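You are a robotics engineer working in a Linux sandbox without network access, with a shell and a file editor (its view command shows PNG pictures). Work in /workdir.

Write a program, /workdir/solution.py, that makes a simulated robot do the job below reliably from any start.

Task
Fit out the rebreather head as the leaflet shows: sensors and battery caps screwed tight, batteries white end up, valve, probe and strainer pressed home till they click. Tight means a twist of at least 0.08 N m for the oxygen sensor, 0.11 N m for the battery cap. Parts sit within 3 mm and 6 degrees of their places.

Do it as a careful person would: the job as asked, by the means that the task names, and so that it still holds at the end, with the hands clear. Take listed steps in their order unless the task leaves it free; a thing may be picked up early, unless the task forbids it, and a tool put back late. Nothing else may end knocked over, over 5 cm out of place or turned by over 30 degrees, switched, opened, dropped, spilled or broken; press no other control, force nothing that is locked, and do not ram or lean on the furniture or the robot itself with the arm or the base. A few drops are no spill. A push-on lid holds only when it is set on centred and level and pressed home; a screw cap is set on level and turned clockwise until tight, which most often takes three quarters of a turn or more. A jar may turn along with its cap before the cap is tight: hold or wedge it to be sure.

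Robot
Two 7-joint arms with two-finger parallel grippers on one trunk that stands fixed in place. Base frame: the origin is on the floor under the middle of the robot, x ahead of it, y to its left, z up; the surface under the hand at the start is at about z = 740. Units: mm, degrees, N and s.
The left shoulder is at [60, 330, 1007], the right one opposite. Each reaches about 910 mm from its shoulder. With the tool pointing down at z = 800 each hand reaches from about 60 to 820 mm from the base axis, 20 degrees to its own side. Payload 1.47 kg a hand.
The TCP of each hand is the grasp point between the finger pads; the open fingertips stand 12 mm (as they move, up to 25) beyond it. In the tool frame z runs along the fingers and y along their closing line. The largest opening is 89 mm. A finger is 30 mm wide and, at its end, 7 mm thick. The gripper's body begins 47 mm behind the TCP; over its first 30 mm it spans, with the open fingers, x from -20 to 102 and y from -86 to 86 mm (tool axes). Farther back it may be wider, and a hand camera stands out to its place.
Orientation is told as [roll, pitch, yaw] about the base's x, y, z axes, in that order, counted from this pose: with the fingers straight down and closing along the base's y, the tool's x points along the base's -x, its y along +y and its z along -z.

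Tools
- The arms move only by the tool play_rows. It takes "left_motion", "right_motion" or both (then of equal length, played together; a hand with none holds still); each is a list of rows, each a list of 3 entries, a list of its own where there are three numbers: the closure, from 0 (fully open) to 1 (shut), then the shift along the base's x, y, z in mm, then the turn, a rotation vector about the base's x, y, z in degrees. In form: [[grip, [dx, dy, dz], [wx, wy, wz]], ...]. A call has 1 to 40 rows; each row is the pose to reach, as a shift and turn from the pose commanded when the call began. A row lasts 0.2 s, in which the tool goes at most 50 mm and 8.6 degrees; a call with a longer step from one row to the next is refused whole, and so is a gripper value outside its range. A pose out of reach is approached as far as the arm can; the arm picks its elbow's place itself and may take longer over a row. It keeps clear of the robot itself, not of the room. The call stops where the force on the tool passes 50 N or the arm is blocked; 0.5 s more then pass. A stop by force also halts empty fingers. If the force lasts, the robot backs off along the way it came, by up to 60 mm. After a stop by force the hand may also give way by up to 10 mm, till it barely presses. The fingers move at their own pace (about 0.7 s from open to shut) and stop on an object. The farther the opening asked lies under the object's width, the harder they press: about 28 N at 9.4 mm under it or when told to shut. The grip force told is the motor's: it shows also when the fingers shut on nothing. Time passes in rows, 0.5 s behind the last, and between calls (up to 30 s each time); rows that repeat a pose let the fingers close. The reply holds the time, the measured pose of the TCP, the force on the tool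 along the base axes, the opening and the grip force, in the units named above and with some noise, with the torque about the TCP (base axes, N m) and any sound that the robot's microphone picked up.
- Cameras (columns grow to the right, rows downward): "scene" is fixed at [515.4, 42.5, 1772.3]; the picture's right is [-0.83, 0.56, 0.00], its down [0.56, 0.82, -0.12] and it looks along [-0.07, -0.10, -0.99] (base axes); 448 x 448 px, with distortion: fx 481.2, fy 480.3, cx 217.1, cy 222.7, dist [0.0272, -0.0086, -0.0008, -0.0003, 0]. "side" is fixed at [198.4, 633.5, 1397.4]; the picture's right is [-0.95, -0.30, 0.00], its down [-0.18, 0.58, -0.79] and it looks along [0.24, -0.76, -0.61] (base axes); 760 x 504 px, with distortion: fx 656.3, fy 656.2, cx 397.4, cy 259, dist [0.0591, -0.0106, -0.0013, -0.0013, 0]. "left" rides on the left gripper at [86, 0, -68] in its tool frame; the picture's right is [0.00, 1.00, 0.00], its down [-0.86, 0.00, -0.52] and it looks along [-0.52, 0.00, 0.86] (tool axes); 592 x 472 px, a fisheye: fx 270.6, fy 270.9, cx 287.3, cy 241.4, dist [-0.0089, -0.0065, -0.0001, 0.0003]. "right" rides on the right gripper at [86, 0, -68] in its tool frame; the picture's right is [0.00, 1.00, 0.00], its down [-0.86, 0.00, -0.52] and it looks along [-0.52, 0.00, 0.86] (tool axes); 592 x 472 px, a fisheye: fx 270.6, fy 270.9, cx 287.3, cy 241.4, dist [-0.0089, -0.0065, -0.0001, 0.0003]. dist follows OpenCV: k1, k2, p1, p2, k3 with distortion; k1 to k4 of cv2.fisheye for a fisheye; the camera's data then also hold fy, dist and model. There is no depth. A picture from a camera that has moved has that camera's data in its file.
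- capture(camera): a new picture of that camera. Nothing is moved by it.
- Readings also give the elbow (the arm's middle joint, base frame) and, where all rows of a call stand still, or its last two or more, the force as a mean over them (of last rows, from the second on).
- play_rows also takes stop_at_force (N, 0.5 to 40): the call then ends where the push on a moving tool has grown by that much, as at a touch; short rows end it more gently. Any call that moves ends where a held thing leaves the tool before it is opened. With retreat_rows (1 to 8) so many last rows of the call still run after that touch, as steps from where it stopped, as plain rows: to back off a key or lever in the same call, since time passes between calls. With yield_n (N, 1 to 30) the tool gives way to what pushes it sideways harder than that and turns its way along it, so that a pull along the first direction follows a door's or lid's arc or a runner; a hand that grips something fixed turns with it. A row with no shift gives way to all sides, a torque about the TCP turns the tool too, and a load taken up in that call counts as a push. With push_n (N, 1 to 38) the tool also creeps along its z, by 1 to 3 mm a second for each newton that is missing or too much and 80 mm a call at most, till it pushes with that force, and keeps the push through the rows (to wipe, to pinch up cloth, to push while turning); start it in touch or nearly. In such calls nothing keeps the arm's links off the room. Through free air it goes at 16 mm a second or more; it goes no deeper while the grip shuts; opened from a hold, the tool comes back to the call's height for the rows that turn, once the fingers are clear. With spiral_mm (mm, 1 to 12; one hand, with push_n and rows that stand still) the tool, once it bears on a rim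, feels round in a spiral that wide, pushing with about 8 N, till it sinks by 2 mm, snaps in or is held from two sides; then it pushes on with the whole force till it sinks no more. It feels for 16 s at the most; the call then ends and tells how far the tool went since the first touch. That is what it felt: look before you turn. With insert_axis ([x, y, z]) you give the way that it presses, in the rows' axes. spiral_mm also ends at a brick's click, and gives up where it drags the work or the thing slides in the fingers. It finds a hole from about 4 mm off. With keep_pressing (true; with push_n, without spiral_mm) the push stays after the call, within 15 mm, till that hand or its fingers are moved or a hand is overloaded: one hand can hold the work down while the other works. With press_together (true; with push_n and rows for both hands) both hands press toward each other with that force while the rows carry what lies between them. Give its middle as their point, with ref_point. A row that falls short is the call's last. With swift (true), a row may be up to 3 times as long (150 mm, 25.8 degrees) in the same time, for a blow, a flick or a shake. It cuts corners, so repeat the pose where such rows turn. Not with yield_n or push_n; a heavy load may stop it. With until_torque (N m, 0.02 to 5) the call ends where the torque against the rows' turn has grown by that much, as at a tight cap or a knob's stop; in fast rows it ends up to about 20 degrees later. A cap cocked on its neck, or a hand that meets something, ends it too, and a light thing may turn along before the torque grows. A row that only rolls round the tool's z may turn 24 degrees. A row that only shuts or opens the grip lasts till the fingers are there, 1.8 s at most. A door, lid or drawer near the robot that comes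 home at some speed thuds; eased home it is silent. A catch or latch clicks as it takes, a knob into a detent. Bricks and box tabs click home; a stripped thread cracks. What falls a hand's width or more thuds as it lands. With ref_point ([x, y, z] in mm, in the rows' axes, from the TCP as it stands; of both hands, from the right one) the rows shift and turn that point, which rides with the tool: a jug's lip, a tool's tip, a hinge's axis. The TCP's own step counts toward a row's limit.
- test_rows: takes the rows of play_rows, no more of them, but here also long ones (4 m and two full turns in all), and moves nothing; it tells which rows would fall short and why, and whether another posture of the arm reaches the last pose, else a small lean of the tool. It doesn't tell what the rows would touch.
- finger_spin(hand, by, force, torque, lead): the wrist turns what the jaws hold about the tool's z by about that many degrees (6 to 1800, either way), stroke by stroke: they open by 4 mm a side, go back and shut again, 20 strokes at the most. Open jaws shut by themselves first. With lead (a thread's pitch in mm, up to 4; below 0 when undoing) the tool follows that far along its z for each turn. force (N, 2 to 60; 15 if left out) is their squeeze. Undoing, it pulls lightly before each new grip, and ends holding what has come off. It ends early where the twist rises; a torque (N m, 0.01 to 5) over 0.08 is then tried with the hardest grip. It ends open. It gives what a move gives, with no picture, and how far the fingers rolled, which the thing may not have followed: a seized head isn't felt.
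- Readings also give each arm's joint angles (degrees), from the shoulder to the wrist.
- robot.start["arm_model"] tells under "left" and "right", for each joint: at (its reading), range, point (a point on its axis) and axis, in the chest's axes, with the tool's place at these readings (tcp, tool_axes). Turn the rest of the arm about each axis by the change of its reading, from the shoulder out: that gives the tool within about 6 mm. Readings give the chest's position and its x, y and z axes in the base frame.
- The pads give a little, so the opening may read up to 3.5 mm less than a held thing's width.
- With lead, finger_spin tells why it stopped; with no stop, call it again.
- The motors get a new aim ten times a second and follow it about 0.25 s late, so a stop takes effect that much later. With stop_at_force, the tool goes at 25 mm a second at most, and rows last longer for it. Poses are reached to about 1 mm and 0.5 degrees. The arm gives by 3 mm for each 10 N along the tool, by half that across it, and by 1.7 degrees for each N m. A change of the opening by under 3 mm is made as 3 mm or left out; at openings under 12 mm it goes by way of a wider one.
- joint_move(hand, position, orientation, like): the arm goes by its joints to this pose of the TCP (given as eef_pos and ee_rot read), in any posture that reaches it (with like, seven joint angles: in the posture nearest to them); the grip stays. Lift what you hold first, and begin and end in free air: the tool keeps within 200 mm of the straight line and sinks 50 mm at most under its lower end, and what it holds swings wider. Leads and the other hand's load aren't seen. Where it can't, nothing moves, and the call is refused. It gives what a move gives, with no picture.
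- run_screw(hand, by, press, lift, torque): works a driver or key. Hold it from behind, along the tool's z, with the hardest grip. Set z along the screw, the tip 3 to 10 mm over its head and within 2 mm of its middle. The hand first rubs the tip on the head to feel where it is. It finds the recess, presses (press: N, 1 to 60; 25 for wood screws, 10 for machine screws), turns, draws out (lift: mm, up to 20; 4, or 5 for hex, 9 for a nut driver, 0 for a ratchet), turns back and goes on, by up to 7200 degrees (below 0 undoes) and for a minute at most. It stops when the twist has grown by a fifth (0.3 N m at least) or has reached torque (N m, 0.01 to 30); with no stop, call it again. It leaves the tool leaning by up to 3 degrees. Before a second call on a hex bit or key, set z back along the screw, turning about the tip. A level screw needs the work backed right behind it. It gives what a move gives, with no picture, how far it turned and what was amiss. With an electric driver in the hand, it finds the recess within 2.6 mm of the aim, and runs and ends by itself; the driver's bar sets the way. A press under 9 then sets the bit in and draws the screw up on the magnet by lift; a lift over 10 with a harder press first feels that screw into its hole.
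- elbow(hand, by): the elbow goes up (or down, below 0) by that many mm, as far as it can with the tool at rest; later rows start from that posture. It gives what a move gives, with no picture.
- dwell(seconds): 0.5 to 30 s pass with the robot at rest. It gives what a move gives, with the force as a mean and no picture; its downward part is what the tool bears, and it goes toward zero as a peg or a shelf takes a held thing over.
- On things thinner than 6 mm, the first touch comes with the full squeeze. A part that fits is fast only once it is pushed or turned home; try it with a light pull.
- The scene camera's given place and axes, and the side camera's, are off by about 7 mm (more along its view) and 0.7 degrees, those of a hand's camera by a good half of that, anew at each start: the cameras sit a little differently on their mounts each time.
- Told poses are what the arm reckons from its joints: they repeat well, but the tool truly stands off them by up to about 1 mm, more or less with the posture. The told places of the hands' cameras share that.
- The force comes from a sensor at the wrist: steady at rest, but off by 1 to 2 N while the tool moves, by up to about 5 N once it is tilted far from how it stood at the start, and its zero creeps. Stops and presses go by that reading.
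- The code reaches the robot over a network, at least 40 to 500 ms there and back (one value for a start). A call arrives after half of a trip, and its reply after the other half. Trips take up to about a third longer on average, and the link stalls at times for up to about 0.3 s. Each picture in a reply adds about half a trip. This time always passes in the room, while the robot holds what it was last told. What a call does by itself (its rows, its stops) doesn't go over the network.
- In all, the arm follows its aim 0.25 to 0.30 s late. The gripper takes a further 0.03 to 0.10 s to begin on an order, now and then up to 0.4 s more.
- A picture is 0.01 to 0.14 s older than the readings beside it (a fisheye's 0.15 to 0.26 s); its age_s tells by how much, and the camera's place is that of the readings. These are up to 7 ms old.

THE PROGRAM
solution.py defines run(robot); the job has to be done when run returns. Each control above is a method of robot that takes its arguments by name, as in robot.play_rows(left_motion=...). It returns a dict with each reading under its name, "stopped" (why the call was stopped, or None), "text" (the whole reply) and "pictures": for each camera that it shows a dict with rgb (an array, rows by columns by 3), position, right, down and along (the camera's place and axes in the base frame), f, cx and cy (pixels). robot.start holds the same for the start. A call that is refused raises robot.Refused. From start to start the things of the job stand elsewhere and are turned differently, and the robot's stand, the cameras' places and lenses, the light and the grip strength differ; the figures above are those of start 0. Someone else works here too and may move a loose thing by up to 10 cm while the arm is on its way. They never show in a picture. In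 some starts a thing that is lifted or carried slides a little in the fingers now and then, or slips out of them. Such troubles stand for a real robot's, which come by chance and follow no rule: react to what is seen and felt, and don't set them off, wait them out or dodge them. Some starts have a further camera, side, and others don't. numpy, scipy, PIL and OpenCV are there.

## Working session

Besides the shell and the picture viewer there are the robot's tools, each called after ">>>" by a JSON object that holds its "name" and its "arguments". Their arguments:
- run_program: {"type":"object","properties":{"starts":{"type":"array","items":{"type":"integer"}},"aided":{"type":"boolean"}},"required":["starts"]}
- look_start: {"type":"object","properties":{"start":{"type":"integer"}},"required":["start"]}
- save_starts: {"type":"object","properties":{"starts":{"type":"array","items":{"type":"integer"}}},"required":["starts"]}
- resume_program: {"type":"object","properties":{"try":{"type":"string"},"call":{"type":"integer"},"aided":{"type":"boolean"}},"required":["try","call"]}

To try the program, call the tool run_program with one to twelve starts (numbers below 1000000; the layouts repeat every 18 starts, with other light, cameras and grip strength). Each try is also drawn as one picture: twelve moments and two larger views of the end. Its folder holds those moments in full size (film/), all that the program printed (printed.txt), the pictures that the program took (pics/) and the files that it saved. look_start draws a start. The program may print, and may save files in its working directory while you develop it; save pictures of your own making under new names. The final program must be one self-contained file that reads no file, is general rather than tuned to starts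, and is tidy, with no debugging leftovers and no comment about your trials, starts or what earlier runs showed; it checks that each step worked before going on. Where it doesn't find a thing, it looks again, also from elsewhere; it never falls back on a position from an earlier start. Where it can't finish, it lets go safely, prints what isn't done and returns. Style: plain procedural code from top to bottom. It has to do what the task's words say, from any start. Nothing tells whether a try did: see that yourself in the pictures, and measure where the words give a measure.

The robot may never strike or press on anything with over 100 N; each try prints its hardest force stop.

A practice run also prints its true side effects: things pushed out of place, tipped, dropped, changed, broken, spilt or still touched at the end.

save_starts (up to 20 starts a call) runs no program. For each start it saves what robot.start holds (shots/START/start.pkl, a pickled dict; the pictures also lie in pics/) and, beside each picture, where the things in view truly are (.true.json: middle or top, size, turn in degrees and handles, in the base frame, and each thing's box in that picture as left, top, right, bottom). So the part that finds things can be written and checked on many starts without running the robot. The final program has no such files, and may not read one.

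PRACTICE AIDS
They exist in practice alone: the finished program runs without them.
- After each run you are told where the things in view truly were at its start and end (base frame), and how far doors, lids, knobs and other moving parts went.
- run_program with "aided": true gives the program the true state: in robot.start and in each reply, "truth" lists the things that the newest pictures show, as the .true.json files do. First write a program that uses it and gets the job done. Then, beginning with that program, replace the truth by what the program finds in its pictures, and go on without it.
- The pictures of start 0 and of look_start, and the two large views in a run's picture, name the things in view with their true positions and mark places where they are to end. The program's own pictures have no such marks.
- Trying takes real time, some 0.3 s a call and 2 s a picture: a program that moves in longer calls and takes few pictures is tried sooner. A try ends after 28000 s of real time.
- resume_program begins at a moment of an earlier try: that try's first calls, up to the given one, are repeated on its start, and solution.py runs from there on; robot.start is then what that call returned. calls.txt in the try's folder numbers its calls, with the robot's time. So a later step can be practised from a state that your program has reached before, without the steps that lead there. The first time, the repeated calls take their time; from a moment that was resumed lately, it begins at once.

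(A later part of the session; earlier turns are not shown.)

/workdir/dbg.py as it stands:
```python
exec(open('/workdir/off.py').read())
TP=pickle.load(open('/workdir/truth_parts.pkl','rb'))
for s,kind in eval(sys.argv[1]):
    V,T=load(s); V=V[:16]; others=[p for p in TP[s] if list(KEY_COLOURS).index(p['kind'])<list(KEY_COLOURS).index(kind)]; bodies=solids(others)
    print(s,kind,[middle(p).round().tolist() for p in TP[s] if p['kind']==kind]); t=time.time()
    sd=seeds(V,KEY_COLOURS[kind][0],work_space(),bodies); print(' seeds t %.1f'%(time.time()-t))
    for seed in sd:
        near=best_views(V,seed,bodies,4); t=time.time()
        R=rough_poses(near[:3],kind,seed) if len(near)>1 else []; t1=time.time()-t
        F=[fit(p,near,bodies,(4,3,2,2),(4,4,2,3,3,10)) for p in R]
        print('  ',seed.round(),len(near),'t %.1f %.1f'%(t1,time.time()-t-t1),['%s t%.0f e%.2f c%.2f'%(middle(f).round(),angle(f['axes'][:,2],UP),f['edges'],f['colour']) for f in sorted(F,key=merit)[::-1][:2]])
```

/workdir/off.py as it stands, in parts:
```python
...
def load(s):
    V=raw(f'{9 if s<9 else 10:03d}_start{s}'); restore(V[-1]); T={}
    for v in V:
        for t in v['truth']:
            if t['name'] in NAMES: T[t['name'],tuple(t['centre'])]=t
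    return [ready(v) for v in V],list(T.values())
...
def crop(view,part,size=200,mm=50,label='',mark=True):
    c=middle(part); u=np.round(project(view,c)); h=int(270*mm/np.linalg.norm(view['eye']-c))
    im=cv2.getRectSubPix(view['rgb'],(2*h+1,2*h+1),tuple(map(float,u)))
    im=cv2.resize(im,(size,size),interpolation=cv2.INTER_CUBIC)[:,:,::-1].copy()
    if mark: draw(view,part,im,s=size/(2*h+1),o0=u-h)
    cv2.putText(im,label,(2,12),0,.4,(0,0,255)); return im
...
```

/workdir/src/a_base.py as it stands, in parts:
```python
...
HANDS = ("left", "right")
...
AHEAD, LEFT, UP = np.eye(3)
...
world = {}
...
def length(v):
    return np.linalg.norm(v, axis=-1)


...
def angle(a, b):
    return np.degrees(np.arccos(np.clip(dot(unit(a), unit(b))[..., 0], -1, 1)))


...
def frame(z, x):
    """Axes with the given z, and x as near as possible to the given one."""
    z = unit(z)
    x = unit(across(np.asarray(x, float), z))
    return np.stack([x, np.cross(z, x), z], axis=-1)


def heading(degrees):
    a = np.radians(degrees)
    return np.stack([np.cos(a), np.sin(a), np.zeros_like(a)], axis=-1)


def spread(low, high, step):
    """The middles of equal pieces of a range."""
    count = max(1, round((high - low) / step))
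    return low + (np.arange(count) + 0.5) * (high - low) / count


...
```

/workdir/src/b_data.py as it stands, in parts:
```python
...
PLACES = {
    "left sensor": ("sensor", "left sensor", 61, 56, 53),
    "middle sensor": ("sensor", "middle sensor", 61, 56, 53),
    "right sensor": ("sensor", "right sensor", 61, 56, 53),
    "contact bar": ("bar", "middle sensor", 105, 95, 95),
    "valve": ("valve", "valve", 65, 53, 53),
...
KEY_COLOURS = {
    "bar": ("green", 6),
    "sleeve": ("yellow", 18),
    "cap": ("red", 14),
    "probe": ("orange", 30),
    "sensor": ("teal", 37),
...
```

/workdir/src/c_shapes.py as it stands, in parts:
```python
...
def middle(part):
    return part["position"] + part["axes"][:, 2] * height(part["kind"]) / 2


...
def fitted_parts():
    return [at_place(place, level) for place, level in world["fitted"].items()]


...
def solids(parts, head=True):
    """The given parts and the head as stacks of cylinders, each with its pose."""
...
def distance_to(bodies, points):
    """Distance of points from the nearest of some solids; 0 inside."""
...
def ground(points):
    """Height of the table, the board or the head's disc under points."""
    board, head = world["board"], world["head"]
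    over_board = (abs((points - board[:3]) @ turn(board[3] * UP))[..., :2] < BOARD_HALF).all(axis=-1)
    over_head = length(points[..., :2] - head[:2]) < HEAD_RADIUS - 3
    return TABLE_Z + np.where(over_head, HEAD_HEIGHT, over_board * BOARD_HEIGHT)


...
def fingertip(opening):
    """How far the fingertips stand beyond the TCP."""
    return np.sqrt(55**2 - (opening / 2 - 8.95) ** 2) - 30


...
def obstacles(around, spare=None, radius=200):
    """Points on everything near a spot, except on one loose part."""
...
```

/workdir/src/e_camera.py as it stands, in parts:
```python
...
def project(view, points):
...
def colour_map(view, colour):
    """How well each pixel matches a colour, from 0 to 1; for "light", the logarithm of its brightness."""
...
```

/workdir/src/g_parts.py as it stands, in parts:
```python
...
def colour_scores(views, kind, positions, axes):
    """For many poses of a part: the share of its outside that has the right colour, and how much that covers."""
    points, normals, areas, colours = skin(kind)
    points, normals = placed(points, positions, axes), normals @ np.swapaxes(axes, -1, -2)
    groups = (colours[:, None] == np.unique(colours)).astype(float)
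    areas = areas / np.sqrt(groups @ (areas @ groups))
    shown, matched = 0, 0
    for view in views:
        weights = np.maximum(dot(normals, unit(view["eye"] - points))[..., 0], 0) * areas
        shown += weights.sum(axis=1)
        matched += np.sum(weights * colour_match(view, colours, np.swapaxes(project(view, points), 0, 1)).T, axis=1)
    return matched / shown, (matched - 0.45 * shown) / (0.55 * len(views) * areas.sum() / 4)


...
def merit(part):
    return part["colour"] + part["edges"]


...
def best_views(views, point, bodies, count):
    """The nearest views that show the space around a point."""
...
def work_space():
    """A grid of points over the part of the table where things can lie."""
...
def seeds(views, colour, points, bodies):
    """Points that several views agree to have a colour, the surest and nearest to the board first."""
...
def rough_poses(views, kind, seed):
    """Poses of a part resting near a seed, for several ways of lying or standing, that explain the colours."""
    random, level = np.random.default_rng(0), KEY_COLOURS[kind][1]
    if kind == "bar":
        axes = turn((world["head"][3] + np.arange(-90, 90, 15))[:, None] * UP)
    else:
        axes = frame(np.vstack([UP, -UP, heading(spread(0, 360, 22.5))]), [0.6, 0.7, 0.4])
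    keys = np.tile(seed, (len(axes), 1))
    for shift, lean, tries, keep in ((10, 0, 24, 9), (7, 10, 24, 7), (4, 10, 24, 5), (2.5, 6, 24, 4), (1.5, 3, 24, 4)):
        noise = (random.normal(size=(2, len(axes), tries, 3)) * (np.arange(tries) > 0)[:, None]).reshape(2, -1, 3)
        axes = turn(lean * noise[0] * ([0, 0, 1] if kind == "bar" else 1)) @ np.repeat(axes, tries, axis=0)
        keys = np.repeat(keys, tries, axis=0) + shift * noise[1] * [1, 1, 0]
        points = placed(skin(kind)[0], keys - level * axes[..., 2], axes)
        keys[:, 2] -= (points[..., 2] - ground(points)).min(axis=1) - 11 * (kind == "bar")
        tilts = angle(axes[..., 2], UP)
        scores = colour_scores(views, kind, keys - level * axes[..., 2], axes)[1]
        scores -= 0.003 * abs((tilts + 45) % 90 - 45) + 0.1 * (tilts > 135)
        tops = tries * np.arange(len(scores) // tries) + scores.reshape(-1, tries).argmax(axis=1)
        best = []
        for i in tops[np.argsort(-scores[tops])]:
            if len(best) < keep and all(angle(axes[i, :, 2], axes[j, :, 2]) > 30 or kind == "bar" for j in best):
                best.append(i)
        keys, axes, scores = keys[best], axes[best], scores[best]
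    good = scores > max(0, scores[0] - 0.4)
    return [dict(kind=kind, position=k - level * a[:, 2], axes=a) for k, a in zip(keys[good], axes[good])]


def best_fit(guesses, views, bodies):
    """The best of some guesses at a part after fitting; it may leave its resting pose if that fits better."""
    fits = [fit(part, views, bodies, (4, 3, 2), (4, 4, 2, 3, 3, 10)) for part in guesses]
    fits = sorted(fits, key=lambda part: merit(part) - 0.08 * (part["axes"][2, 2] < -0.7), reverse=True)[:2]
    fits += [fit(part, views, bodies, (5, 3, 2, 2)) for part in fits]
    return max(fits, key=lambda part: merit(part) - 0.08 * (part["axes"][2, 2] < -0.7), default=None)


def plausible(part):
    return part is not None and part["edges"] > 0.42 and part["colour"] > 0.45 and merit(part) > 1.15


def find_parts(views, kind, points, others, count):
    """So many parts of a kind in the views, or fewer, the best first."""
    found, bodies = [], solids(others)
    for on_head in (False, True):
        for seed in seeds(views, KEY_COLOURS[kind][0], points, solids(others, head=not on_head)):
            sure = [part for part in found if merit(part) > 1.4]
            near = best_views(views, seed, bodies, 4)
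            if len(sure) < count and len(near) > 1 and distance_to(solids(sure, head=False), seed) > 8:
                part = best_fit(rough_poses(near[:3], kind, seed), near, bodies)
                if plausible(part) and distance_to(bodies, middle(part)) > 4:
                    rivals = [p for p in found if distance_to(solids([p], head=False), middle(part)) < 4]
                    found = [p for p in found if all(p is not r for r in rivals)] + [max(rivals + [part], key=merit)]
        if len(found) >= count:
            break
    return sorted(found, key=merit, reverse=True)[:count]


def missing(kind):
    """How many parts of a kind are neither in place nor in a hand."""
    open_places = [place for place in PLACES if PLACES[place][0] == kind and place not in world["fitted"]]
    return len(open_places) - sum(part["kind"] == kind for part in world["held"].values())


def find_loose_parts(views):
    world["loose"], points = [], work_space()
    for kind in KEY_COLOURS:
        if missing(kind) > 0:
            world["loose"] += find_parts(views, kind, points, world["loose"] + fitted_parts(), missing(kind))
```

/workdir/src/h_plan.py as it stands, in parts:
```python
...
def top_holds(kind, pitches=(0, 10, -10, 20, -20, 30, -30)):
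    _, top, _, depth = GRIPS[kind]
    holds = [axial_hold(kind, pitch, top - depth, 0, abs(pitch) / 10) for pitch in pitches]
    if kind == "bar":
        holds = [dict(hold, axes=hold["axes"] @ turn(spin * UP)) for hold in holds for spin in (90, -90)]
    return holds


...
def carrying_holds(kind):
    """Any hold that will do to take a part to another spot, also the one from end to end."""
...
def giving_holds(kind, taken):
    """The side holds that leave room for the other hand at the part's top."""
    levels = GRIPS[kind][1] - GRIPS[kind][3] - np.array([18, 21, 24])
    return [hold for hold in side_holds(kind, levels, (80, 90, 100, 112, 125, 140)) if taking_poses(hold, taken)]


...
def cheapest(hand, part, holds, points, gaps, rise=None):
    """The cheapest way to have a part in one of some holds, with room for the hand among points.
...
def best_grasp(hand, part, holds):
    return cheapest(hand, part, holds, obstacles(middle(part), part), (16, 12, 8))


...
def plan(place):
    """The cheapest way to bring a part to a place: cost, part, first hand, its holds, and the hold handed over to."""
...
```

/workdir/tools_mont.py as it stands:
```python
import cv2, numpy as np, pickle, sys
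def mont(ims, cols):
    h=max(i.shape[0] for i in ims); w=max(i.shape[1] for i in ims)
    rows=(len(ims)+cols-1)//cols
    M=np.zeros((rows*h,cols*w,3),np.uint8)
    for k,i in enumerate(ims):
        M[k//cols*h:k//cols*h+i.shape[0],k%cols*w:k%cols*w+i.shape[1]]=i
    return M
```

```bash
cd /workdir && python3 dbg.py "[(1,'sensor'),(4,'sensor'),(14,'sensor')]" 2>&1 | cut -c1-220
```

```text
1 sensor [[418.0, 261.0, 765.0], [424.0, 173.0, 766.0], [417.0, 52.0, 765.0]]
 seeds t 0.7
   [433. 185. 766.] 4 t 0.2 0.3 ['[402. 165. 762.] t122 e0.30 c0.72', '[410. 171. 768.] t105 e0.26 c0.71']
   [413.  45. 784.] 4 t 0.2 0.3 ['[407.  78. 766.] t173 e0.26 c0.71', '[402.  20. 765.] t99 e0.27 c0.68']
   [403. 255. 768.] 4 t 0.1 0.3 ['[393. 240. 756.] t105 e0.29 c0.71', '[394. 234. 756.] t98 e0.27 c0.66']
   [418. 230. 795.] 4 t 0.1 0.3 ['[395. 239. 757.] t104 e0.27 c0.70', '[401. 213. 761.] t121 e0.22 c0.62']
   [393. 285. 745.] 4 t 0.1 0.3 ['[396. 243. 758.] t100 e0.27 c0.64', '[402. 287. 761.] t108 e0.21 c0.64']
   [393.  65. 745.] 4 t 0.1 0.3 ['[391.  18. 760.] t125 e0.23 c0.76', '[410.  90. 769.] t172 e0.18 c0.73']
4 sensor [[476.0, -21.0, 766.0], [552.0, 248.0, 766.0], [473.0, 261.0, 765.0]]
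 seeds t 0.7
   [487. -26. 766.] 4 t 0.2 0.3 ['[470. -25. 765.] t90 e0.37 c0.82', '[469. -12. 777.] t169 e0.34 c0.77']
   [557. 234. 766.] 4 t 0.2 0.1 ['[552. 250. 766.] t93 e0.73 c0.80']
   [537. 259. 756.] 4 t 0.1 0.2 ['[553. 250. 767.] t102 e0.61 c0.79', '[552. 248. 768.] t85 e0.40 c0.64']
   [472. 269. 779.] 4 t 0.1 0.3 ['[474. 260. 765.] t91 e0.84 c0.68', '[463. 278. 766.] t91 e0.50 c0.58']
   [557. 204. 795.] 4 t 0.1 0.1 ['[552. 250. 766.] t91 e0.81 c0.80']
   [467. -46. 756.] 4 t 0.1 0.3 ['[472. -18. 769.] t118 e0.33 c0.87', '[470. -26. 766.] t89 e0.35 c0.77']
14 sensor [[374.0, 64.0, 766.0], [375.0, -16.0, 766.0], [600.0, 187.0, 754.0]]
 seeds t 0.9
   [373.  -5. 779.] 4 t 0.2 0.3 ['[359.  30. 769.] t164 e0.34 c0.77', '[369. -16. 765.] t87 e0.38 c0.66']
   [378.  75. 779.] 4 t 0.2 0.2 ['[369.  62. 767.] t100 e0.38 c0.71', '[363.  52. 771.] t126 e0.27 c0.75']
   [588. 180. 755.] 4 t 0.2 0.2 ['[602. 187. 755.] t98 e0.67 c0.90', '[578. 188. 757.] t100 e0.39 c0.71']
   [593. 130. 795.] 4 t 0.1 0.3 ['[576. 175. 758.] t114 e0.27 c0.68', '[607. 171. 760.] t119 e0.31 c0.58']
   [353.  15. 755.] 4 t 0.1 0.3 ['[369. -19. 768.] t103 e0.36 c0.71', '[357.  31. 767.] t177 e0.30 c0.72']
   [588. 210. 745.] 4 t 0.1 0.3 ['[600. 187. 755.] t88 e0.76 c0.88', '[576. 184. 760.] t109 e0.31 c0.69']
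```

```bash
cd /workdir && cat > t5.py <<'E'
exec(open('/workdir/off.py').read())
TP=pickle.load(open('/workdir/truth_parts.pkl','rb'))
ims=[]
for s,c in [(1,(424,173,766)),(4,(476,-21,766)),(14,(374,64,766))]:
    V,T=load(s); V=V[:16]
    p=min(TP[s],key=lambda p:length(middle(p)-c))
    near=best_views(V,middle(p),solids([]),4)
    row=[crop(v,p,size=240,mm=60,label=str(s)) for v in near[:3]]
    v=near[0]
    for col in('teal','white'):
        w=dict(v,rgb=(np.dstack([colour_map(v,col)]*3)*255).astype(np.uint8)); row.append(crop(w,p,size=240,mm=60,mark=False,label=col))
    print(colour_scores(near[:3],'sensor',p['position'][None],p['axes'][None]))
    ims.append(np.hstack(row))
cv2.imwrite('v/a.png',np.vstack(ims))
E
python3 t5.py
```

```text
(array([0.7]), array([0.4]))
(array([0.8]), array([0.6]))
(array([0.7]), array([0.5]))
```

View /workdir/v/a.png

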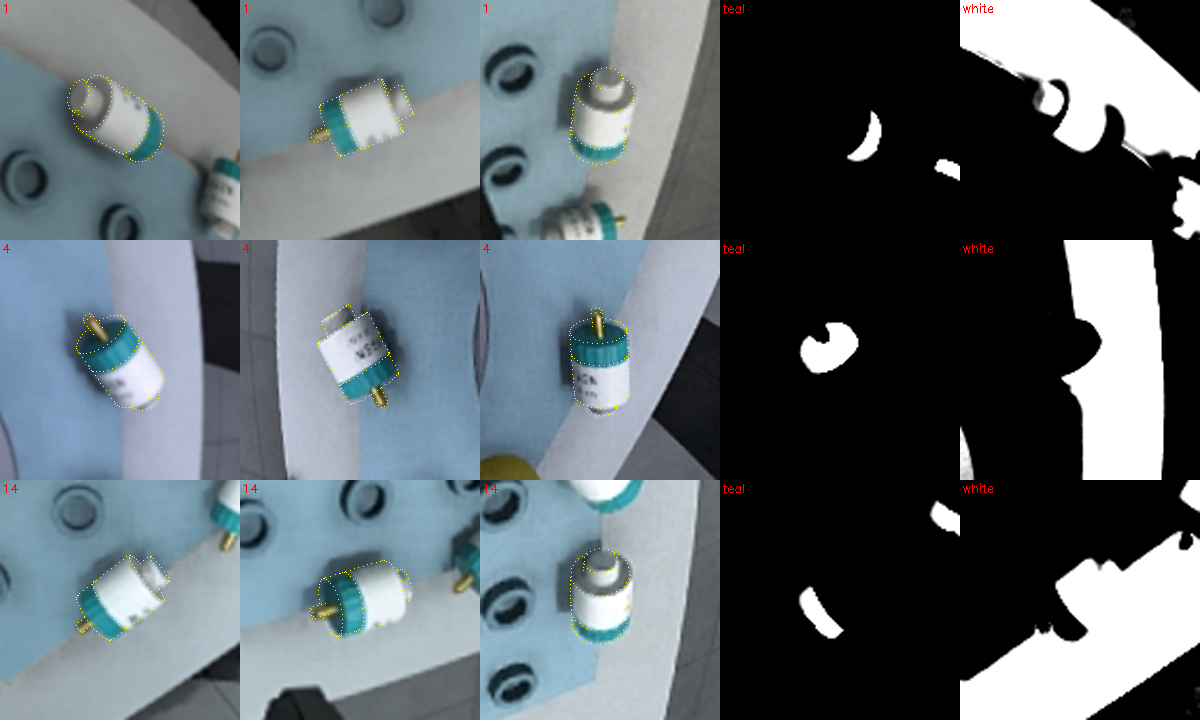

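```bash
cd /workdir && python3 - <<'E'
s=open('src/g_parts.py').read()
s=s.replace("""    areas = areas / np.sqrt(groups @ (areas @ groups))
""","""    areas = areas / np.sqrt(groups @ (areas @ groups)) * np.where(np.isin(colours, ("white", "steel")), 0.3, 1)
""")
open('src/g_parts.py','w').write(s)
E
python3 dbg.py "[(1,'sensor'),(13,'strainer'),(7,'battery')]" 2>&1 | cut -c1-220
```

```text
1 sensor [[418.0, 261.0, 765.0], [424.0, 173.0, 766.0], [417.0, 52.0, 765.0]]
 seeds t 0.8
   [433. 185. 766.] 4 t 0.2 0.1 ['[425. 171. 767.] t100 e0.71 c0.62']
   [413.  45. 784.] 4 t 0.2 0.2 ['[418.  52. 766.] t94 e0.63 c0.55', '[399.  66. 759.] t104 e0.28 c0.46']
   [403. 255. 768.] 4 t 0.1 0.1 ['[418. 262. 765.] t92 e0.72 c0.53', '[401. 239. 759.] t108 e0.29 c0.50']
   [418. 230. 795.] 4 t 0.1 0.2 ['[399. 243. 757.] t96 e0.34 c0.45', '[399. 222. 760.] t128 e0.17 c0.56']
   [393. 285. 745.] 4 t 0.1 0.1 ['[418. 262. 765.] t91 e0.75 c0.54']
   [393.  65. 745.] 4 t 0.1 0.1 ['[418.  52. 766.] t93 e0.67 c0.56', '[396.  66. 758.] t93 e0.21 c0.46']
13 strainer [[653.0, -232.0, 757.0]]
 seeds t 0.7
   [ 502. -199.  756.] 4 t 0.1 0.2 ['[ 502. -203.  770.] t90 e0.62 c0.73', '[ 503. -204.  770.] t89 e0.59 c0.75']
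   [ 387. -149.  756.] 4 t 0.1 0.1 ['[ 382. -157.  769.] t90 e0.39 c0.67', '[ 382. -154.  769.] t92 e0.28 c0.64']
   [ 647. -239.  745.] 4 t 0.1 0.3 ['[ 652. -232.  757.] t26 e0.89 c0.99', '[ 654. -232.  758.] t51 e0.57 c0.97']
   [ 642. -209.  779.] 4 t 0.1 0.3 ['[ 651. -232.  758.] t3 e0.59 c0.96', '[ 652. -231.  762.] t39 e0.60 c0.92']
   [ 402. -119.  795.] 4 t 0.1 0.2 ['[ 386. -149.  771.] t90 e0.56 c0.75', '[ 383. -150.  772.] t89 e0.48 c0.68']
   [ 667. -259.  745.] 4 t 0.1 0.2 ['[ 652. -232.  756.] t22 e0.76 c0.99', '[ 652. -232.  762.] t49 e0.55 c0.96']
   [ 372. -174.  756.] 4 t 0.1 0.2 ['[ 381. -153.  771.] t92 e0.38 c0.67', '[ 379. -149.  771.] t89 e0.32 c0.69']
   [ 492. -229.  756.] 4 t 0.1 0.3 ['[ 503. -206.  768.] t89 e0.52 c0.56', '[ 504. -205.  769.] t90 e0.52 c0.56']
   [ 617. -179.  795.] 4 t 0.1 0.3 ['[ 649. -218.  769.] t94 e0.43 c0.72', '[ 644. -221.  770.] t78 e0.34 c0.68']
   [ 512. -169.  795.] 4 t 0.1 0.3 ['[ 502. -203.  771.] t90 e0.64 c0.73', '[ 503. -206.  769.] t90 e0.51 c0.76']
   [ 477. -259.  745.] 4 t 0.1 0.0 []
   [ 647. -179.  784.] 4 t 0.1 0.3 ['[ 651. -227.  768.] t78 e0.45 c0.89', '[ 649. -225.  768.] t70 e0.42 c0.82']
   [ 747. -364.  755.] 4 t 0.1 0.0 []
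   [ 672. -224.  745.] 4 t 0.1 0.2 ['[ 652. -232.  758.] t17 e0.69 c0.98', '[ 652. -232.  761.] t53 e0.62 c0.94']
7 battery [[528.0, -236.0, 783.0], [721.0, -252.0, 783.0]]
 seeds t 0.7
   [ 529. -235.  766.] 4 t 0.1 0.2 ['[ 528. -236.  784.] t0 e0.89 c0.84', '[ 534. -232.  782.] t163 e0.66 c0.75']
   [ 724. -250.  766.] 4 t 0.1 0.1 ['[ 721. -252.  783.] t0 e0.89 c0.92']
   [ 589. -235.  779.] 4 t 0.1 0.3 ['[ 589. -233.  759.] t85 e0.45 c0.68', '[ 587. -246.  760.] t89 e0.45 c0.69']
   [ 514. -260.  745.] 4 t 0.1 0.2 ['[ 526. -247.  782.] t22 e0.47 c0.69', '[ 521. -256.  761.] t89 e0.33 c0.49']
   [ 724. -280.  756.] 4 t 0.1 0.0 []
   [ 539. -205.  779.] 4 t 0.1 0.3 ['[ 534. -231.  782.] t163 e0.69 c0.76', '[ 525. -226.  784.] t21 e0.36 c0.69']
   [ 509. -290.  745.] 4 t 0.1 0.0 []
   [ 719. -220.  795.] 4 t 0.1 0.1 ['[ 721. -252.  784.] t0 e0.91 c0.91']
   [ 744. -310.  745.] 4 t 0.1 0.0 []
   [ 894. -415.  755.] 3 t 0.1 0.1 ['[ 896. -394.  748.] t94 e0.32 c0.46']
   [ 704. -310.  745.] 4 t 0.1 0.0 []
   [ 749. -425.  745.] 4 t 0.1 0.0 []
   [ 799. -420.  745.] 4 t 0.1 0.0 []
   [ 894. -475.  755.] 4 t 0.1 0.1 ['[ 894. -471.  756.] t111 e0.72 c0.60']
```

```bash
cd /workdir && python3 - <<'E'
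s=open('src/g_parts.py').read()
a=s.index('def find_parts(')
s=s[:a]+'''def missing(kind):
    """How many parts of a kind are neither in place nor in a hand."""
    open_places = [place for place in PLACES if PLACES[place][0] == kind and place not in world["fitted"]]
    return len(open_places) - sum(part["kind"] == kind for part in world["held"].values())


def select(candidates):
    """The best candidates that don't overlap, no more of a kind than are missing."""
    chosen = []
    for part in sorted(candidates, key=merit, reverse=True):
        wanted = sum(p["kind"] == part["kind"] for p in chosen) < missing(part["kind"])
        if wanted and distance_to(solids(chosen, head=False), middle(part)) > 4:
            chosen.append(part)
    return chosen


def find_parts(views, colour, points, others):
    """The loose parts that a colour gives away. They are sought on the head last."""
    kinds = [kind for kind in KEY_COLOURS if KEY_COLOURS[kind][0] == colour and missing(kind) > 0]
    found, bodies, count = [], solids(others), sum(map(missing, kinds))
    for on_head in (False, True):
        for seed in seeds(views, colour, points, solids(others, head=not on_head)) if len(select(found)) < count else ():
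            sure = [part for part in select(found) if merit(part) > 1.5]
            near = best_views(views, seed, bodies, 4)
            if len(sure) < count and len(near) > 1 and distance_to(solids(sure, head=False), seed) > 8:
                fits = [best_fit(rough_poses(near[:3], kind, seed), near, bodies) for kind in kinds]
                found += [part for part in fits if plausible(part) and distance_to(bodies, middle(part)) > 4]
    return select(found)


def find_loose_parts(views):
    world["loose"], points = [], work_space()
    for colour in dict.fromkeys(colour for colour, _ in KEY_COLOURS.values()):
        world["loose"] += find_parts(views, colour, points, world["loose"] + fitted_parts())
'''
s=s.replace('part["edges"] > 0.42 and part["colour"] > 0.45 and merit(part) > 1.15','part["edges"] > 0.42 and part["colour"] > 0.42 and merit(part) > 1.1')
open('src/g_parts.py','w').write(s)
E
time python3 ev.py
```

```text
0 cpu 15 lo 1.31: 
1 cpu 15 lo 1.24: 
2 cpu 19 lo 1.45: 
3 cpu 14 lo 1.25: 
4 cpu 15 lo 1.48: 
5 cpu 17 lo 1.35: 
6 cpu 16 lo 1.58: tube[726. 237. 758.] d1 a20 m1.67
7 cpu 17 lo 1.46: 
8 cpu 28 lo 1.48: 
11 cpu 23 lo 1.35: tube[638. 380. 758.] d1 a20 m1.46
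12 cpu 14 lo 1.56: 
13 cpu 15 lo 1.50: 
14 cpu 15 lo 1.41: 
15 cpu 16 lo 1.52: sensor[433. 173. 766.] d1 a92 m1.63
16 cpu 13 lo 1.54: MISS sensor[401.  31. 759.] n4 e0.35 c0.35
real	2m18.722s
user	4m14.607s
sys	0m3.482s
```

```bash
cd /workdir && cat > t5.py <<'E'
exec(open('/workdir/off.py').read())
TP=pickle.load(open('/workdir/truth_parts.pkl','rb'))
ims=[]
for s,c in [(16,(401,31,759)),(6,(726,237,758)),(15,(433,173,766))]:
    V,T=load(s); V=V[:16]
    p=min(TP[s],key=lambda p:length(middle(p)-c)); print(p['t'])
    near=best_views(V,middle(p),solids([]),4)
    row=[crop(v,p,size=240,mm=60,label=str(s)) for v in near[:3]]
    q=best_fit(rough_poses(near[:3],p['kind'],p['position']+p['axes'][:,2]*KEY_COLOURS[p['kind']][1]),near,solids([])); print(middle(q),q['axes'][:,2],q['edges'],q['colour'])
    row+=[crop(v,q,size=240,mm=60,label='fit') for v in near[:2]]
    ims.append(np.hstack(row))
cv2.imwrite('v/a.png',np.vstack(ims))
E
python3 t5.py;  python3 dbg.py "[(16,'sensor')]" 2>&1 | cut -c1-220
```

```text
{'name': 'oxygen sensor', 'centre': [401.0, 31.0, 759.0], 'size': [29.0, 29.0, 52.0], 'yaw': 159.0, 'tilt': 118, 'foot_top_z': [731.0, 787.0]}
[401.8  31.5 761. ] [-0.8 -0.1 -0.5] 0.80233294 0.5417130430976805
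{'name': 'centre tube', 'centre': [726.0, 237.0, 758.0], 'size': [42.0, 42.0, 80.0], 'yaw': 160.0, 'tilt': 96, 'foot_top_z': [729.0, 788.0]}
[726.  237.4 759.1] [-0.   1.  -0.1] 0.82837224 0.8400653083530063
{'name': 'oxygen sensor', 'centre': [433.0, 173.0, 766.0], 'size': [29.0, 29.0, 52.0], 'yaw': -67.0, 'tilt': 94, 'foot_top_z': [750.0, 783.0]}
[432.1 173.9 765.8] [ 0.4 -0.9 -0.1] 0.76545125 0.8619394247746864
16 sensor [[679.0, 74.0, 766.0], [441.0, -35.0, 766.0], [401.0, 31.0, 759.0]]
 seeds t 0.7
   [445. -46. 779.] 4 t 0.2 0.1 ['[439. -35. 768.] t92 e0.53 c0.84']
   [675.  84. 779.] 4 t 0.2 0.2 ['[678.  73. 767.] t91 e0.72 c0.73', '[693.  78. 765.] t93 e0.33 c0.49']
   [390.  19. 768.] 4 t 0.1 0.0 []
   [415. -31. 745.] 4 t 0.1 0.1 ['[441. -34. 767.] t89 e0.78 c0.82']
   [470. -61. 795.] 4 t 0.1 0.1 ['[441. -34. 767.] t93 e0.69 c0.88']
   [695. 109. 745.] 4 t 0.1 0.2 ['[679.  74. 766.] t91 e0.58 c0.74', '[704. 109. 769.] t178 e0.31 c0.57']
```

View /workdir/v/a.png

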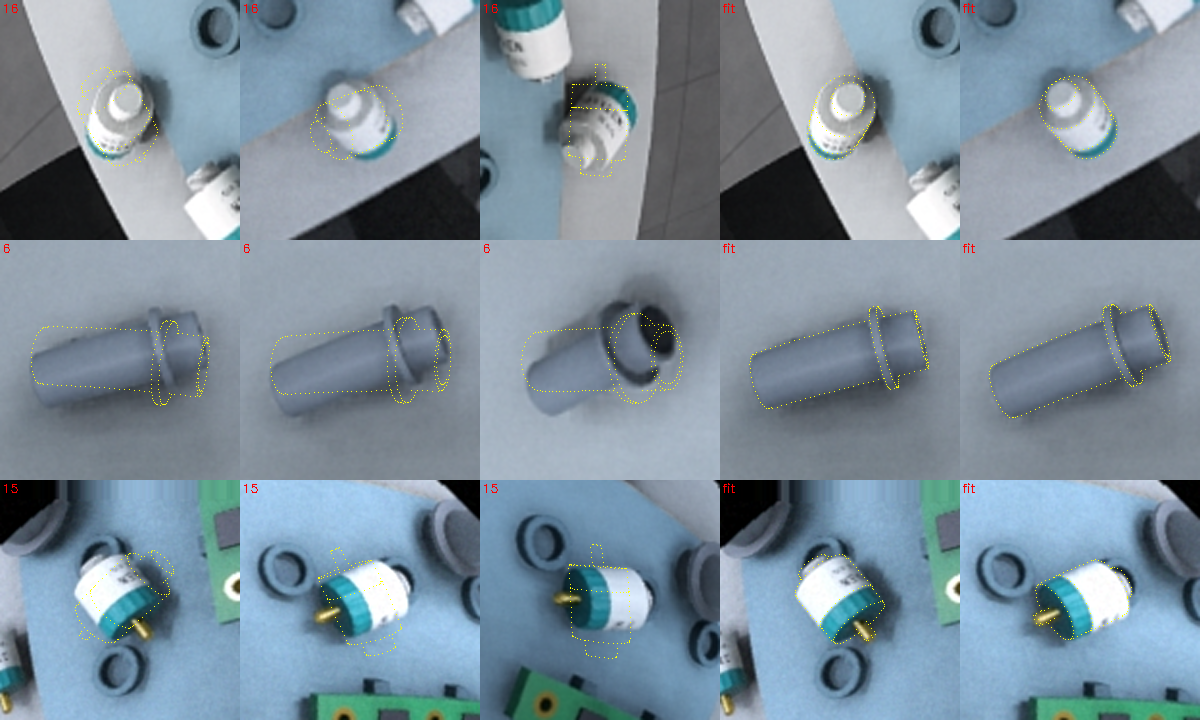

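```bash
cd /workdir && sed -i 's/good = scores > max(0, scores\[0\] - 0.4)/good = scores > max(-0.12, scores[0] - 0.4)/' src/g_parts.py && python3 dbg.py "[(16,'sensor')]" 2>&1 | cut -c1-220
cat > mk_loose.py <<'E'
import os; os.environ['OMP_NUM_THREADS']=os.environ['OPENBLAS_NUM_THREADS']='1'
exec(open('/workdir/off.py').read()); cv2.setNumThreads(1)
from multiprocessing import Pool
def one(s):
    V,T=load(s); find_loose_parts(V[:16]); print(s,len(world['loose']),flush=True)
    return s,{k:v for k,v in world.items()}
with Pool(2) as P: W=dict(P.map(one,[s for s in range(17) if s not in(9,10)]))
pickle.dump(W,open('worlds.pkl','wb'))
E
python3 mk_loose.py | tr '\n' ';'
```

```text
16 sensor [[679.0, 74.0, 766.0], [441.0, -35.0, 766.0], [401.0, 31.0, 759.0]]
 seeds t 0.9
   [445. -46. 779.] 4 t 0.2 0.2 ['[439. -35. 768.] t92 e0.53 c0.84']
   [675.  84. 779.] 4 t 0.3 0.3 ['[678.  73. 767.] t91 e0.72 c0.73', '[693.  78. 765.] t93 e0.33 c0.49']
   [390.  19. 768.] 4 t 0.1 0.3 ['[409.  41. 769.] t162 e0.32 c0.50', '[386.  42. 754.] t91 e0.34 c0.40']
   [415. -31. 745.] 4 t 0.1 0.1 ['[441. -34. 767.] t89 e0.78 c0.82']
   [470. -61. 795.] 4 t 0.1 0.1 ['[441. -34. 767.] t93 e0.69 c0.88']
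   [695. 109. 745.] 4 t 0.1 0.2 ['[679.  74. 766.] t91 e0.58 c0.74', '[704. 109. 769.] t178 e0.31 c0.57']
0 13;2 13;1 13;3 13;4 13;6 13;5 13;7 13;12 13;8 13;13 13;14 13;11 13;15 13;16 12;
```

```bash
cd /workdir && python3 - <<'E'
s=open('src/g_parts.py').read()
s=s.replace("""        axes = frame(np.vstack([UP, -UP, heading(spread(0, 360, 22.5))]), [0.6, 0.7, 0.4])
""","""        leaning = [heading(spread(0, 360, 45)) + slope * UP for slope in (-0.55, 0.55)]
        axes = frame(np.vstack([UP, -UP, heading(spread(0, 360, 22.5)), *leaning]), [0.6, 0.7, 0.4])
""")
s=s.replace("((10, 0, 24, 9), (7, 10, 24, 7), (4, 10, 24, 5), (2.5, 6, 24, 4), (1.5, 3, 24, 4))","((10, 0, 32, 12), (7, 10, 32, 9), (4, 10, 32, 7), (2.5, 6, 24, 6), (1.5, 3, 24, 5))")
open('src/g_parts.py','w').write(s)
E
python3 dbg.py "[(16,'sensor')]" 2>&1 | cut -c1-220
cat > t6.py <<'E'
exec(open('/workdir/off.py').read())
W=pickle.load(open('worlds.pkl','rb'))
for s in eval(sys.argv[1]):
    world.clear(); world.update(W[s]); out=[]; t=time.time()
    for place in PLACES:
        r=plan(place)
        if r[0]<np.inf:
            out.append('%s %.1f%s%s'%(place.split()[-1][:3],r[0],r[2][0],'>' if r[4] else '')); world['loose']=[p for p in world['loose'] if p is not r[1]]
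        else:
            k=PLACES[place][0]; ps=[p for p in world['loose'] if p['kind']==k]
            out.append('%s INF %s'%(place,[(middle(p).round().tolist(),p['axes'][:,2].round(2).tolist()) for p in ps]))
        world['fitted'][place]=PLACES[place][4]
    print(s,'t%.0f'%(time.time()-t),world['head'][:2].round(),' '.join(out),flush=True)
E
python3 t6.py "list(W)"
```

```text
16 sensor [[679.0, 74.0, 766.0], [441.0, -35.0, 766.0], [401.0, 31.0, 759.0]]
 seeds t 0.7
   [445. -46. 779.] 4 t 0.3 0.1 ['[440. -35. 766.] t87 e0.74 c0.83']
   [675.  84. 779.] 4 t 0.3 0.3 ['[678.  73. 767.] t91 e0.72 c0.73', '[679.  77. 771.] t51 e0.41 c0.51']
   [390.  19. 768.] 4 t 0.3 0.4 ['[401.  32. 760.] t124 e0.76 c0.55', '[399.  30. 760.] t108 e0.50 c0.41']
   [415. -31. 745.] 4 t 0.3 0.2 ['[438. -32. 765.] t105 e0.38 c0.68', '[433. -36. 766.] t96 e0.34 c0.72']
   [470. -61. 795.] 4 t 0.3 0.2 ['[440. -32. 767.] t106 e0.45 c0.85', '[426. -44. 769.] t104 e0.28 c0.63']
   [695. 109. 745.] 4 t 0.2 0.1 ['[679.  73. 767.] t92 e0.77 c0.76', '[694.  78. 766.] t93 e0.33 c0.52']
0 t25 [530. -30.] sen 3.2r> sen 3.5l> right sensor INF [([413.0, -74.0, 765.0], [-0.96, 0.27, -0.05])] bar 0.3r valve INF [([519.0, -232.0, 763.0], [-0.53, -0.85, 0.0])] probe INF [([556.0, -224.0, 758.0], [0.31, 0.95, 0.02])] bat 0.0l bat 0.0l cap 0.0l cap 0.4r tub 0.0l sle 0.4r str 0.0r
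1 t8 [580.  19.] sen 3.4r> sen 3.4r> sen 3.6r> bar 1.4l val 3.7r> pro 4.3r> bat 1.1r bat 4.2r> cap 0.0l cap 0.0r tub 3.3l> sle 0.5l str 1.3l
2 t9 [ 630. -130.] sen 3.5l> sen 3.9l> sen 6.1r> bar 0.3r val 9.7r> probe INF [([513.0, -215.0, 759.0], [-0.88, 0.47, -0.04])] bat 0.0r bat 4.1l> cap 0.0r cap 0.0r tub 6.5l> sle 3.5r str 4.2l
3 t12 [579. -80.] sen 3.2l> sen 3.2r> sen 6.1l> bar 0.3r val 11.1l> probe INF [([584.0, -197.0, 758.0], [0.96, -0.27, 0.01])] bat 0.0r bat 4.6r> cap 0.0r cap 3.7l> tub 0.0l sle 0.7l str 0.0r
4 t11 [630.  20.] sen 3.4l> sen 4.3r> right sensor INF [([552.0, 250.0, 766.0], [-0.42, -0.91, -0.0])] bar 3.4r val 6.0l> pro 5.5r> bat 0.0l bat 0.0r cap 0.7l cap 0.0r tub 0.0l sle 0.6l str 0.9r
5 t10 [630. -80.] sen 4.3r> sen 4.4r> right sensor INF [([892.0, 175.0, 755.0], [0.04, 1.0, -0.02])] bar 0.3l val 6.5r> pro 8.7r> bat 0.3r bat 3.7l> cap 0.0r cap 0.2r tub 1.3l sle 3.0r str 2.7r
6 t9 [ 630. -130.] sen 3.4l> sen 3.4l> sen 6.0l> bar 0.3r val 6.4r> pro 7.5l> bat 0.0r bat 9.0r> cap 0.0r cap 0.6r tub 3.3l> sle 2.2r str 0.0r
7 t9 [680. -30.] sen 3.7l> sen 3.7l> right sensor INF [([780.0, 223.0, 765.0], [-0.0, 1.0, 0.02])] bar 0.5l val 8.4r> pro 11.1r> bat 1.3l bat 1.2r cap 2.3r cap 1.3r tub 1.5l sle 6.9r str 3.9r
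8 t7 [581. -30.] sen 0.0r sen 3.1l> sen 3.4l> bar 0.3r val 3.2r> probe INF [([458.0, -128.0, 758.0], [0.93, -0.35, 0.05])] bat 0.0l bat 4.0l> cap 0.2l cap 0.4r tub 0.0r sle 6.7r> str 0.0r
11 t8 [580.  20.] sen 3.5l> sen 4.6r> sen 5.3l> bar 0.7l val 3.5r> pro 4.4l> bat 0.0l bat 0.0r cap 0.4r cap 0.0r tub 3.3l> sle 0.4r str 0.0r
12 t11 [630. -30.] sen 3.1l> sen 4.1r> sen 5.9l> bar 0.6l val 5.2r> pro 6.2r> bat 3.8r> bat 3.4l> cap 1.4r cap 0.0r tub 0.8l sle 1.8l str 0.0r
13 t9 [530.  20.] sen 3.2l> sen 3.5r> sen 3.6r> bar 0.2r valve INF [([439.0, -181.0, 764.0], [-0.89, -0.46, 0.02])] pro 4.2r> bat 0.0r bat 0.0r cap 0.0r cap 0.6r tub 0.0l sle 0.5l str 2.4r
14 t9 [ 530. -130.] sen 3.0l> sen 3.9l> sen 4.0l> bar 0.4r val 0.5r pro 5.6l> bat 0.0l bat 0.1r cap 0.0r cap 4.6r> tub 0.0l sle 0.4l str 0.1r
15 t9 [530.  20.] sen 3.2r> sen 3.3l> sen 4.2r> bar 0.7r val 6.0r> probe INF [([549.0, -197.0, 759.0], [-0.95, 0.32, -0.04])] bat 0.0r bat 3.7l> cap 0.0r cap 0.0l tub 0.0l sle 0.8r str 0.0l
16 t7 [581. -80.] sen 3.2l> sen 3.5r> right sensor INF [] bar 0.3r val 8.3r> pro 3.8l> bat 0.0r bat 0.0r cap 0.0r cap 1.0r tub 3.3l> sle 1.7l str 0.3r
```

```bash
cd /workdir && cat > t5.py <<'E'
exec(open('/workdir/off.py').read())
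W=pickle.load(open('worlds.pkl','rb'))
ims=[]
for s,c in [(0,(413,-74,765)),(0,(530,-230,760)),(2,(513,-215,759)),(3,(584,-197,758)),(4,(552,250,766)),(5,(892,175,755)),(7,(780,223,765)),(8,(458,-128,758)),(13,(439,-181,764)),(15,(549,-197,759)),(7,(0,0,0)),(6,(0,0,1))]:
    V,T=load(s); world.update(W[s])
    if c[0]==0:
        p=[p for p in world['loose'] if p['kind']==('probe' if c[2]==0 else 'battery')][-1]
    else: p=min(world['loose'],key=lambda p:length(middle(p)-c))
    near=sorted(best_views(V,middle(p),solids([]),8),key=lambda v:angle(v['eye']-middle(p),UP))
    im=crop(near[0],p,size=300,mm=75,label=str(s))
    c=middle(p); view=near[0]; u=np.round(project(view,c)); h=int(270*75/np.linalg.norm(view['eye']-c))
    pts=obstacles(c,p,90); pts=pts[pts[:,2]>ground(pts)+1]
    for q in project(view,pts[::3])-(u-h): cv2.circle(im,tuple(((q+.5)*300/(2*h+1)).astype(int)),0,(0,0,255),-1)
    ims.append(im)
cv2.imwrite('v/a.png',np.vstack([np.hstack(ims[i:i+4]) for i in(0,4,8)]))
E
python3 t5.py
```

```text
(no output)
```

View /workdir/v/a.png

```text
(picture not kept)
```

```bash
cd /workdir && cat > t7.py <<'E'
exec(open('/workdir/off.py').read())
W=pickle.load(open('worlds.pkl','rb'))
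for s,c,upto in [(0,(413,-74,765),2),(0,(519,-232,763),4),(0,(556,-224,758),5),(2,(513,-215,759),5),(3,(584,-197,758),5),(4,(552,250,766),2),(5,(892,175,755),2),(7,(780,223,765),2),(8,(458,-128,758),5),(13,(439,-181,764),4),(15,(549,-197,759),5)]:
    world.clear(); world.update(pickle.loads(pickle.dumps(W[s])))
    p=min(world['loose'],key=lambda p:length(middle(p)-c))
    for place in list(PLACES)[:upto]:
        world['fitted'][place]=PLACES[place][4]
        q=[q for q in world['loose'] if q['kind']==PLACES[place][0] and q is not p][0]; world['loose']=[x for x in world['loose'] if x is not q]
    out=[]
    for h in HANDS:
        cost,hold,pose,gap=best_grasp(h,p,carrying_holds(p['kind']))
        taken=top_holds(p['kind'])[0]; g=giving_holds(p['kind'],taken)
        free=cheapest(h,p,g,np.zeros((1,3)),(16,))[0]
        out.append('%s %.1f free %.1f'%(h,cost,free)+(' w%d p%s a%s lean %.0f gap %d'%(hold['width'],hold['position'],hold['axes'][:,2],angle(pose[1][:,2],-UP),gap) if hold else ''))
    print(s,p['kind'],out)
for k in('sensor','valve','probe','battery','cap','tube','sleeve','strainer'):
    for taken in top_holds(k,(0,20,-20)):
        g=giving_holds(k,taken); print(k,len(g),sorted({(round(float(np.degrees(np.arctan2(h['axes'][0,2],-h['axes'][2,2]))))) for h in g}), sorted({round(float((fingertip(h['width'])*UP-h['position'])@h['axes'][:,2])) for h in g}))
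E
python3 t7.py
```

```text
0 sensor ['left 0.6 free 0.4 w29 p[25.   0.  14.7] a[-1.  0. -0.] lean 3 gap 16', 'right 1.2 free 0.4 w29 p[25.   0.  14.7] a[-1.  0. -0.] lean 3 gap 16']
0 valve ['left 3.8 free 1.7 w25 p[-34.5   0.   28.5] a[ 1.   0.  -0.2] lean 14 gap 16', 'right 2.9 free 0.6 w25 p[35.   0.  17.4] a[-1.  0. -0.] lean 0 gap 8']
0 probe ['left inf free inf', 'right 2.8 free 1.9 w15 p[-30.5   0.   20. ] a[ 1.  0. -0.] lean 1 gap 16']
2 probe ['left 3.8 free 2.2 w49 p[  0.  -24.5  17.8] a[0. 1. 0.] lean 2 gap 16', 'right 5.1 free 1.0 w49 p[  0.  -24.5  17.8] a[0. 1. 0.] lean 2 gap 16']
3 probe ['left inf free 2.7', 'right 3.8 free 1.6 w49 p[ 0.  24.5 17.8] a[-0. -1. -0.] lean 0 gap 16']
4 sensor ['left inf free 0.4', 'right inf free 4.0']
5 sensor ['left inf free inf', 'right inf free inf']
7 sensor ['left 2.2 free 0.4 w29 p[23.5  0.  30.8] a[-0.9  0.  -0.3] lean 21 gap 16', 'right inf free inf']
8 probe ['left 6.2 free 4.2 w49 p[ 0.  24.5 19.8] a[-0. -1. -0.] lean 3 gap 16', 'right 7.2 free 3.7 w49 p[  0.  -24.5  19.8] a[0. 1. 0.] lean 3 gap 16']
13 valve ['left 2.6 free 0.2 w53 p[  0.  -26.5  15.1] a[0. 1. 0.] lean 1 gap 16', 'right 3.6 free 0.5 w53 p[  0.  -26.5  15.1] a[0. 1. 0.] lean 1 gap 16']
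15 probe ['left 2.4 free 2.5 w15 p[30.5  0.  20. ] a[-1.  0. -0.] lean 3 gap 16', 'right 2.0 free 0.5 w15 p[30.5  0.  20. ] a[-1.  0. -0.] lean 3 gap 16']
sensor 132 [-140, -125, -112, -100, -90, -80, 90, 100, 112, 125, 140] [4, 5, 6, 7, 8, 9, 10, 11, 12, 13, 14, 15, 16, 17, 18, 20]
sensor 114 [-140, -125, -112, -100, -90, 90, 100, 112, 125, 140] [6, 7, 8, 9, 10, 11, 12, 13, 14, 15, 16, 17, 18, 20]
sensor 114 [-140, -125, -112, -100, -90, 90, 100, 112, 125, 140] [6, 7, 8, 9, 10, 11, 12, 13, 14, 15, 16, 17, 18, 20]
valve 130 [-140, -125, -112, -100, -90, -80, 90, 100, 112, 125, 140] [12, 13, 14, 15, 16, 17, 18, 19, 20, 21, 22, 23, 24, 25, 26, 28]
valve 120 [-140, -125, -112, -100, -90, 90, 100, 112, 125, 140] [14, 15, 16, 17, 18, 19, 20, 21, 22, 23, 24, 25, 26, 28]
valve 120 [-140, -125, -112, -100, -90, 90, 100, 112, 125, 140] [14, 15, 16, 17, 18, 19, 20, 21, 22, 23, 24, 25, 26, 28]
probe 69 [-140, -125, -112, -100, -90, -80, 90, 100, 112, 125, 140] [11, 12, 13, 14, 15, 16, 17, 18, 19, 20, 21, 22]
probe 58 [-140, -125, -112, -100, -90, 90, 100, 112, 125, 140] [12, 13, 14, 15, 16, 17, 18, 19, 20, 21, 22]
probe 58 [-140, -125, -112, -100, -90, 90, 100, 112, 125, 140] [12, 13, 14, 15, 16, 17, 18, 19, 20, 21, 22]
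battery 93 [-140, -125, -112, -100, -90, -80, 90, 100, 112, 125, 140] [29, 30, 31, 32, 33, 34, 35, 36, 37, 38, 39, 40, 41]
battery 78 [-140, -125, -112, -100, -90, 90, 100, 112, 125, 140] [30, 31, 32, 33, 34, 35, 36, 37, 38, 39, 40, 41]
battery 78 [-140, -125, -112, -100, -90, 90, 100, 112, 125, 140] [30, 31, 32, 33, 34, 35, 36, 37, 38, 39, 40, 41]
cap 129 [-140, -125, -112, -100, -90, -80, 90, 100, 112, 125, 140] [-10, -9, -8, -7, -6, -5, -4, -3, -2, -1, 0, 1, 2, 3, 4, 6]
cap 118 [-140, -125, -112, -100, -90, 90, 100, 112, 125, 140] [-8, -7, -6, -5, -4, -3, -2, -1, 0, 1, 2, 3, 4, 6]
cap 118 [-140, -125, -112, -100, -90, 90, 100, 112, 125, 140] [-8, -7, -6, -5, -4, -3, -2, -1, 0, 1, 2, 3, 4, 6]
tube 130 [-140, -125, -112, -100, -90, -80, 90, 100, 112, 125, 140] [36, 37, 38, 39, 40, 41, 42, 43, 44, 45, 46, 47, 48, 49, 50, 52]
tube 114 [-140, -125, -112, -100, -90, 90, 100, 112, 125, 140] [38, 39, 40, 41, 42, 43, 44, 45, 46, 47, 48, 49, 50, 52]
tube 114 [-140, -125, -112, -100, -90, 90, 100, 112, 125, 140] [38, 39, 40, 41, 42, 43, 44, 45, 46, 47, 48, 49, 50, 52]
sleeve 123 [-140, -125, -112, -100, -90, -80, 100, 112, 125, 140] [-1, 0, 1, 2, 3, 4, 5, 6, 7, 8, 9, 10, 11, 12, 13, 15]
sleeve 120 [-140, -125, -112, -100, -90, -80, 100, 112, 125, 140] [1, 2, 3, 4, 5, 6, 7, 8, 9, 10, 11, 12, 13, 15]
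sleeve 120 [-140, -125, -112, -100, -90, -80, 100, 112, 125, 140] [1, 2, 3, 4, 5, 6, 7, 8, 9, 10, 11, 12, 13, 15]
strainer 133 [-140, -125, -112, -100, -90, -80, 90, 100, 112, 125, 140] [-20, -19, -18, -17, -16, -15, -14, -13, -12, -11, -10, -9, -8, -7, -6, -4]
strainer 129 [-140, -125, -112, -100, -90, -80, 90, 100, 112, 125, 140] [-19, -18, -17, -16, -15, -14, -13, -12, -11, -10, -9, -8, -7, -6, -4]
strainer 129 [-140, -125, -112, -100, -90, -80, 90, 100, 112, 125, 140] [-19, -18, -17, -16, -15, -14, -13, -12, -11, -10, -9, -8, -7, -6, -4]
```

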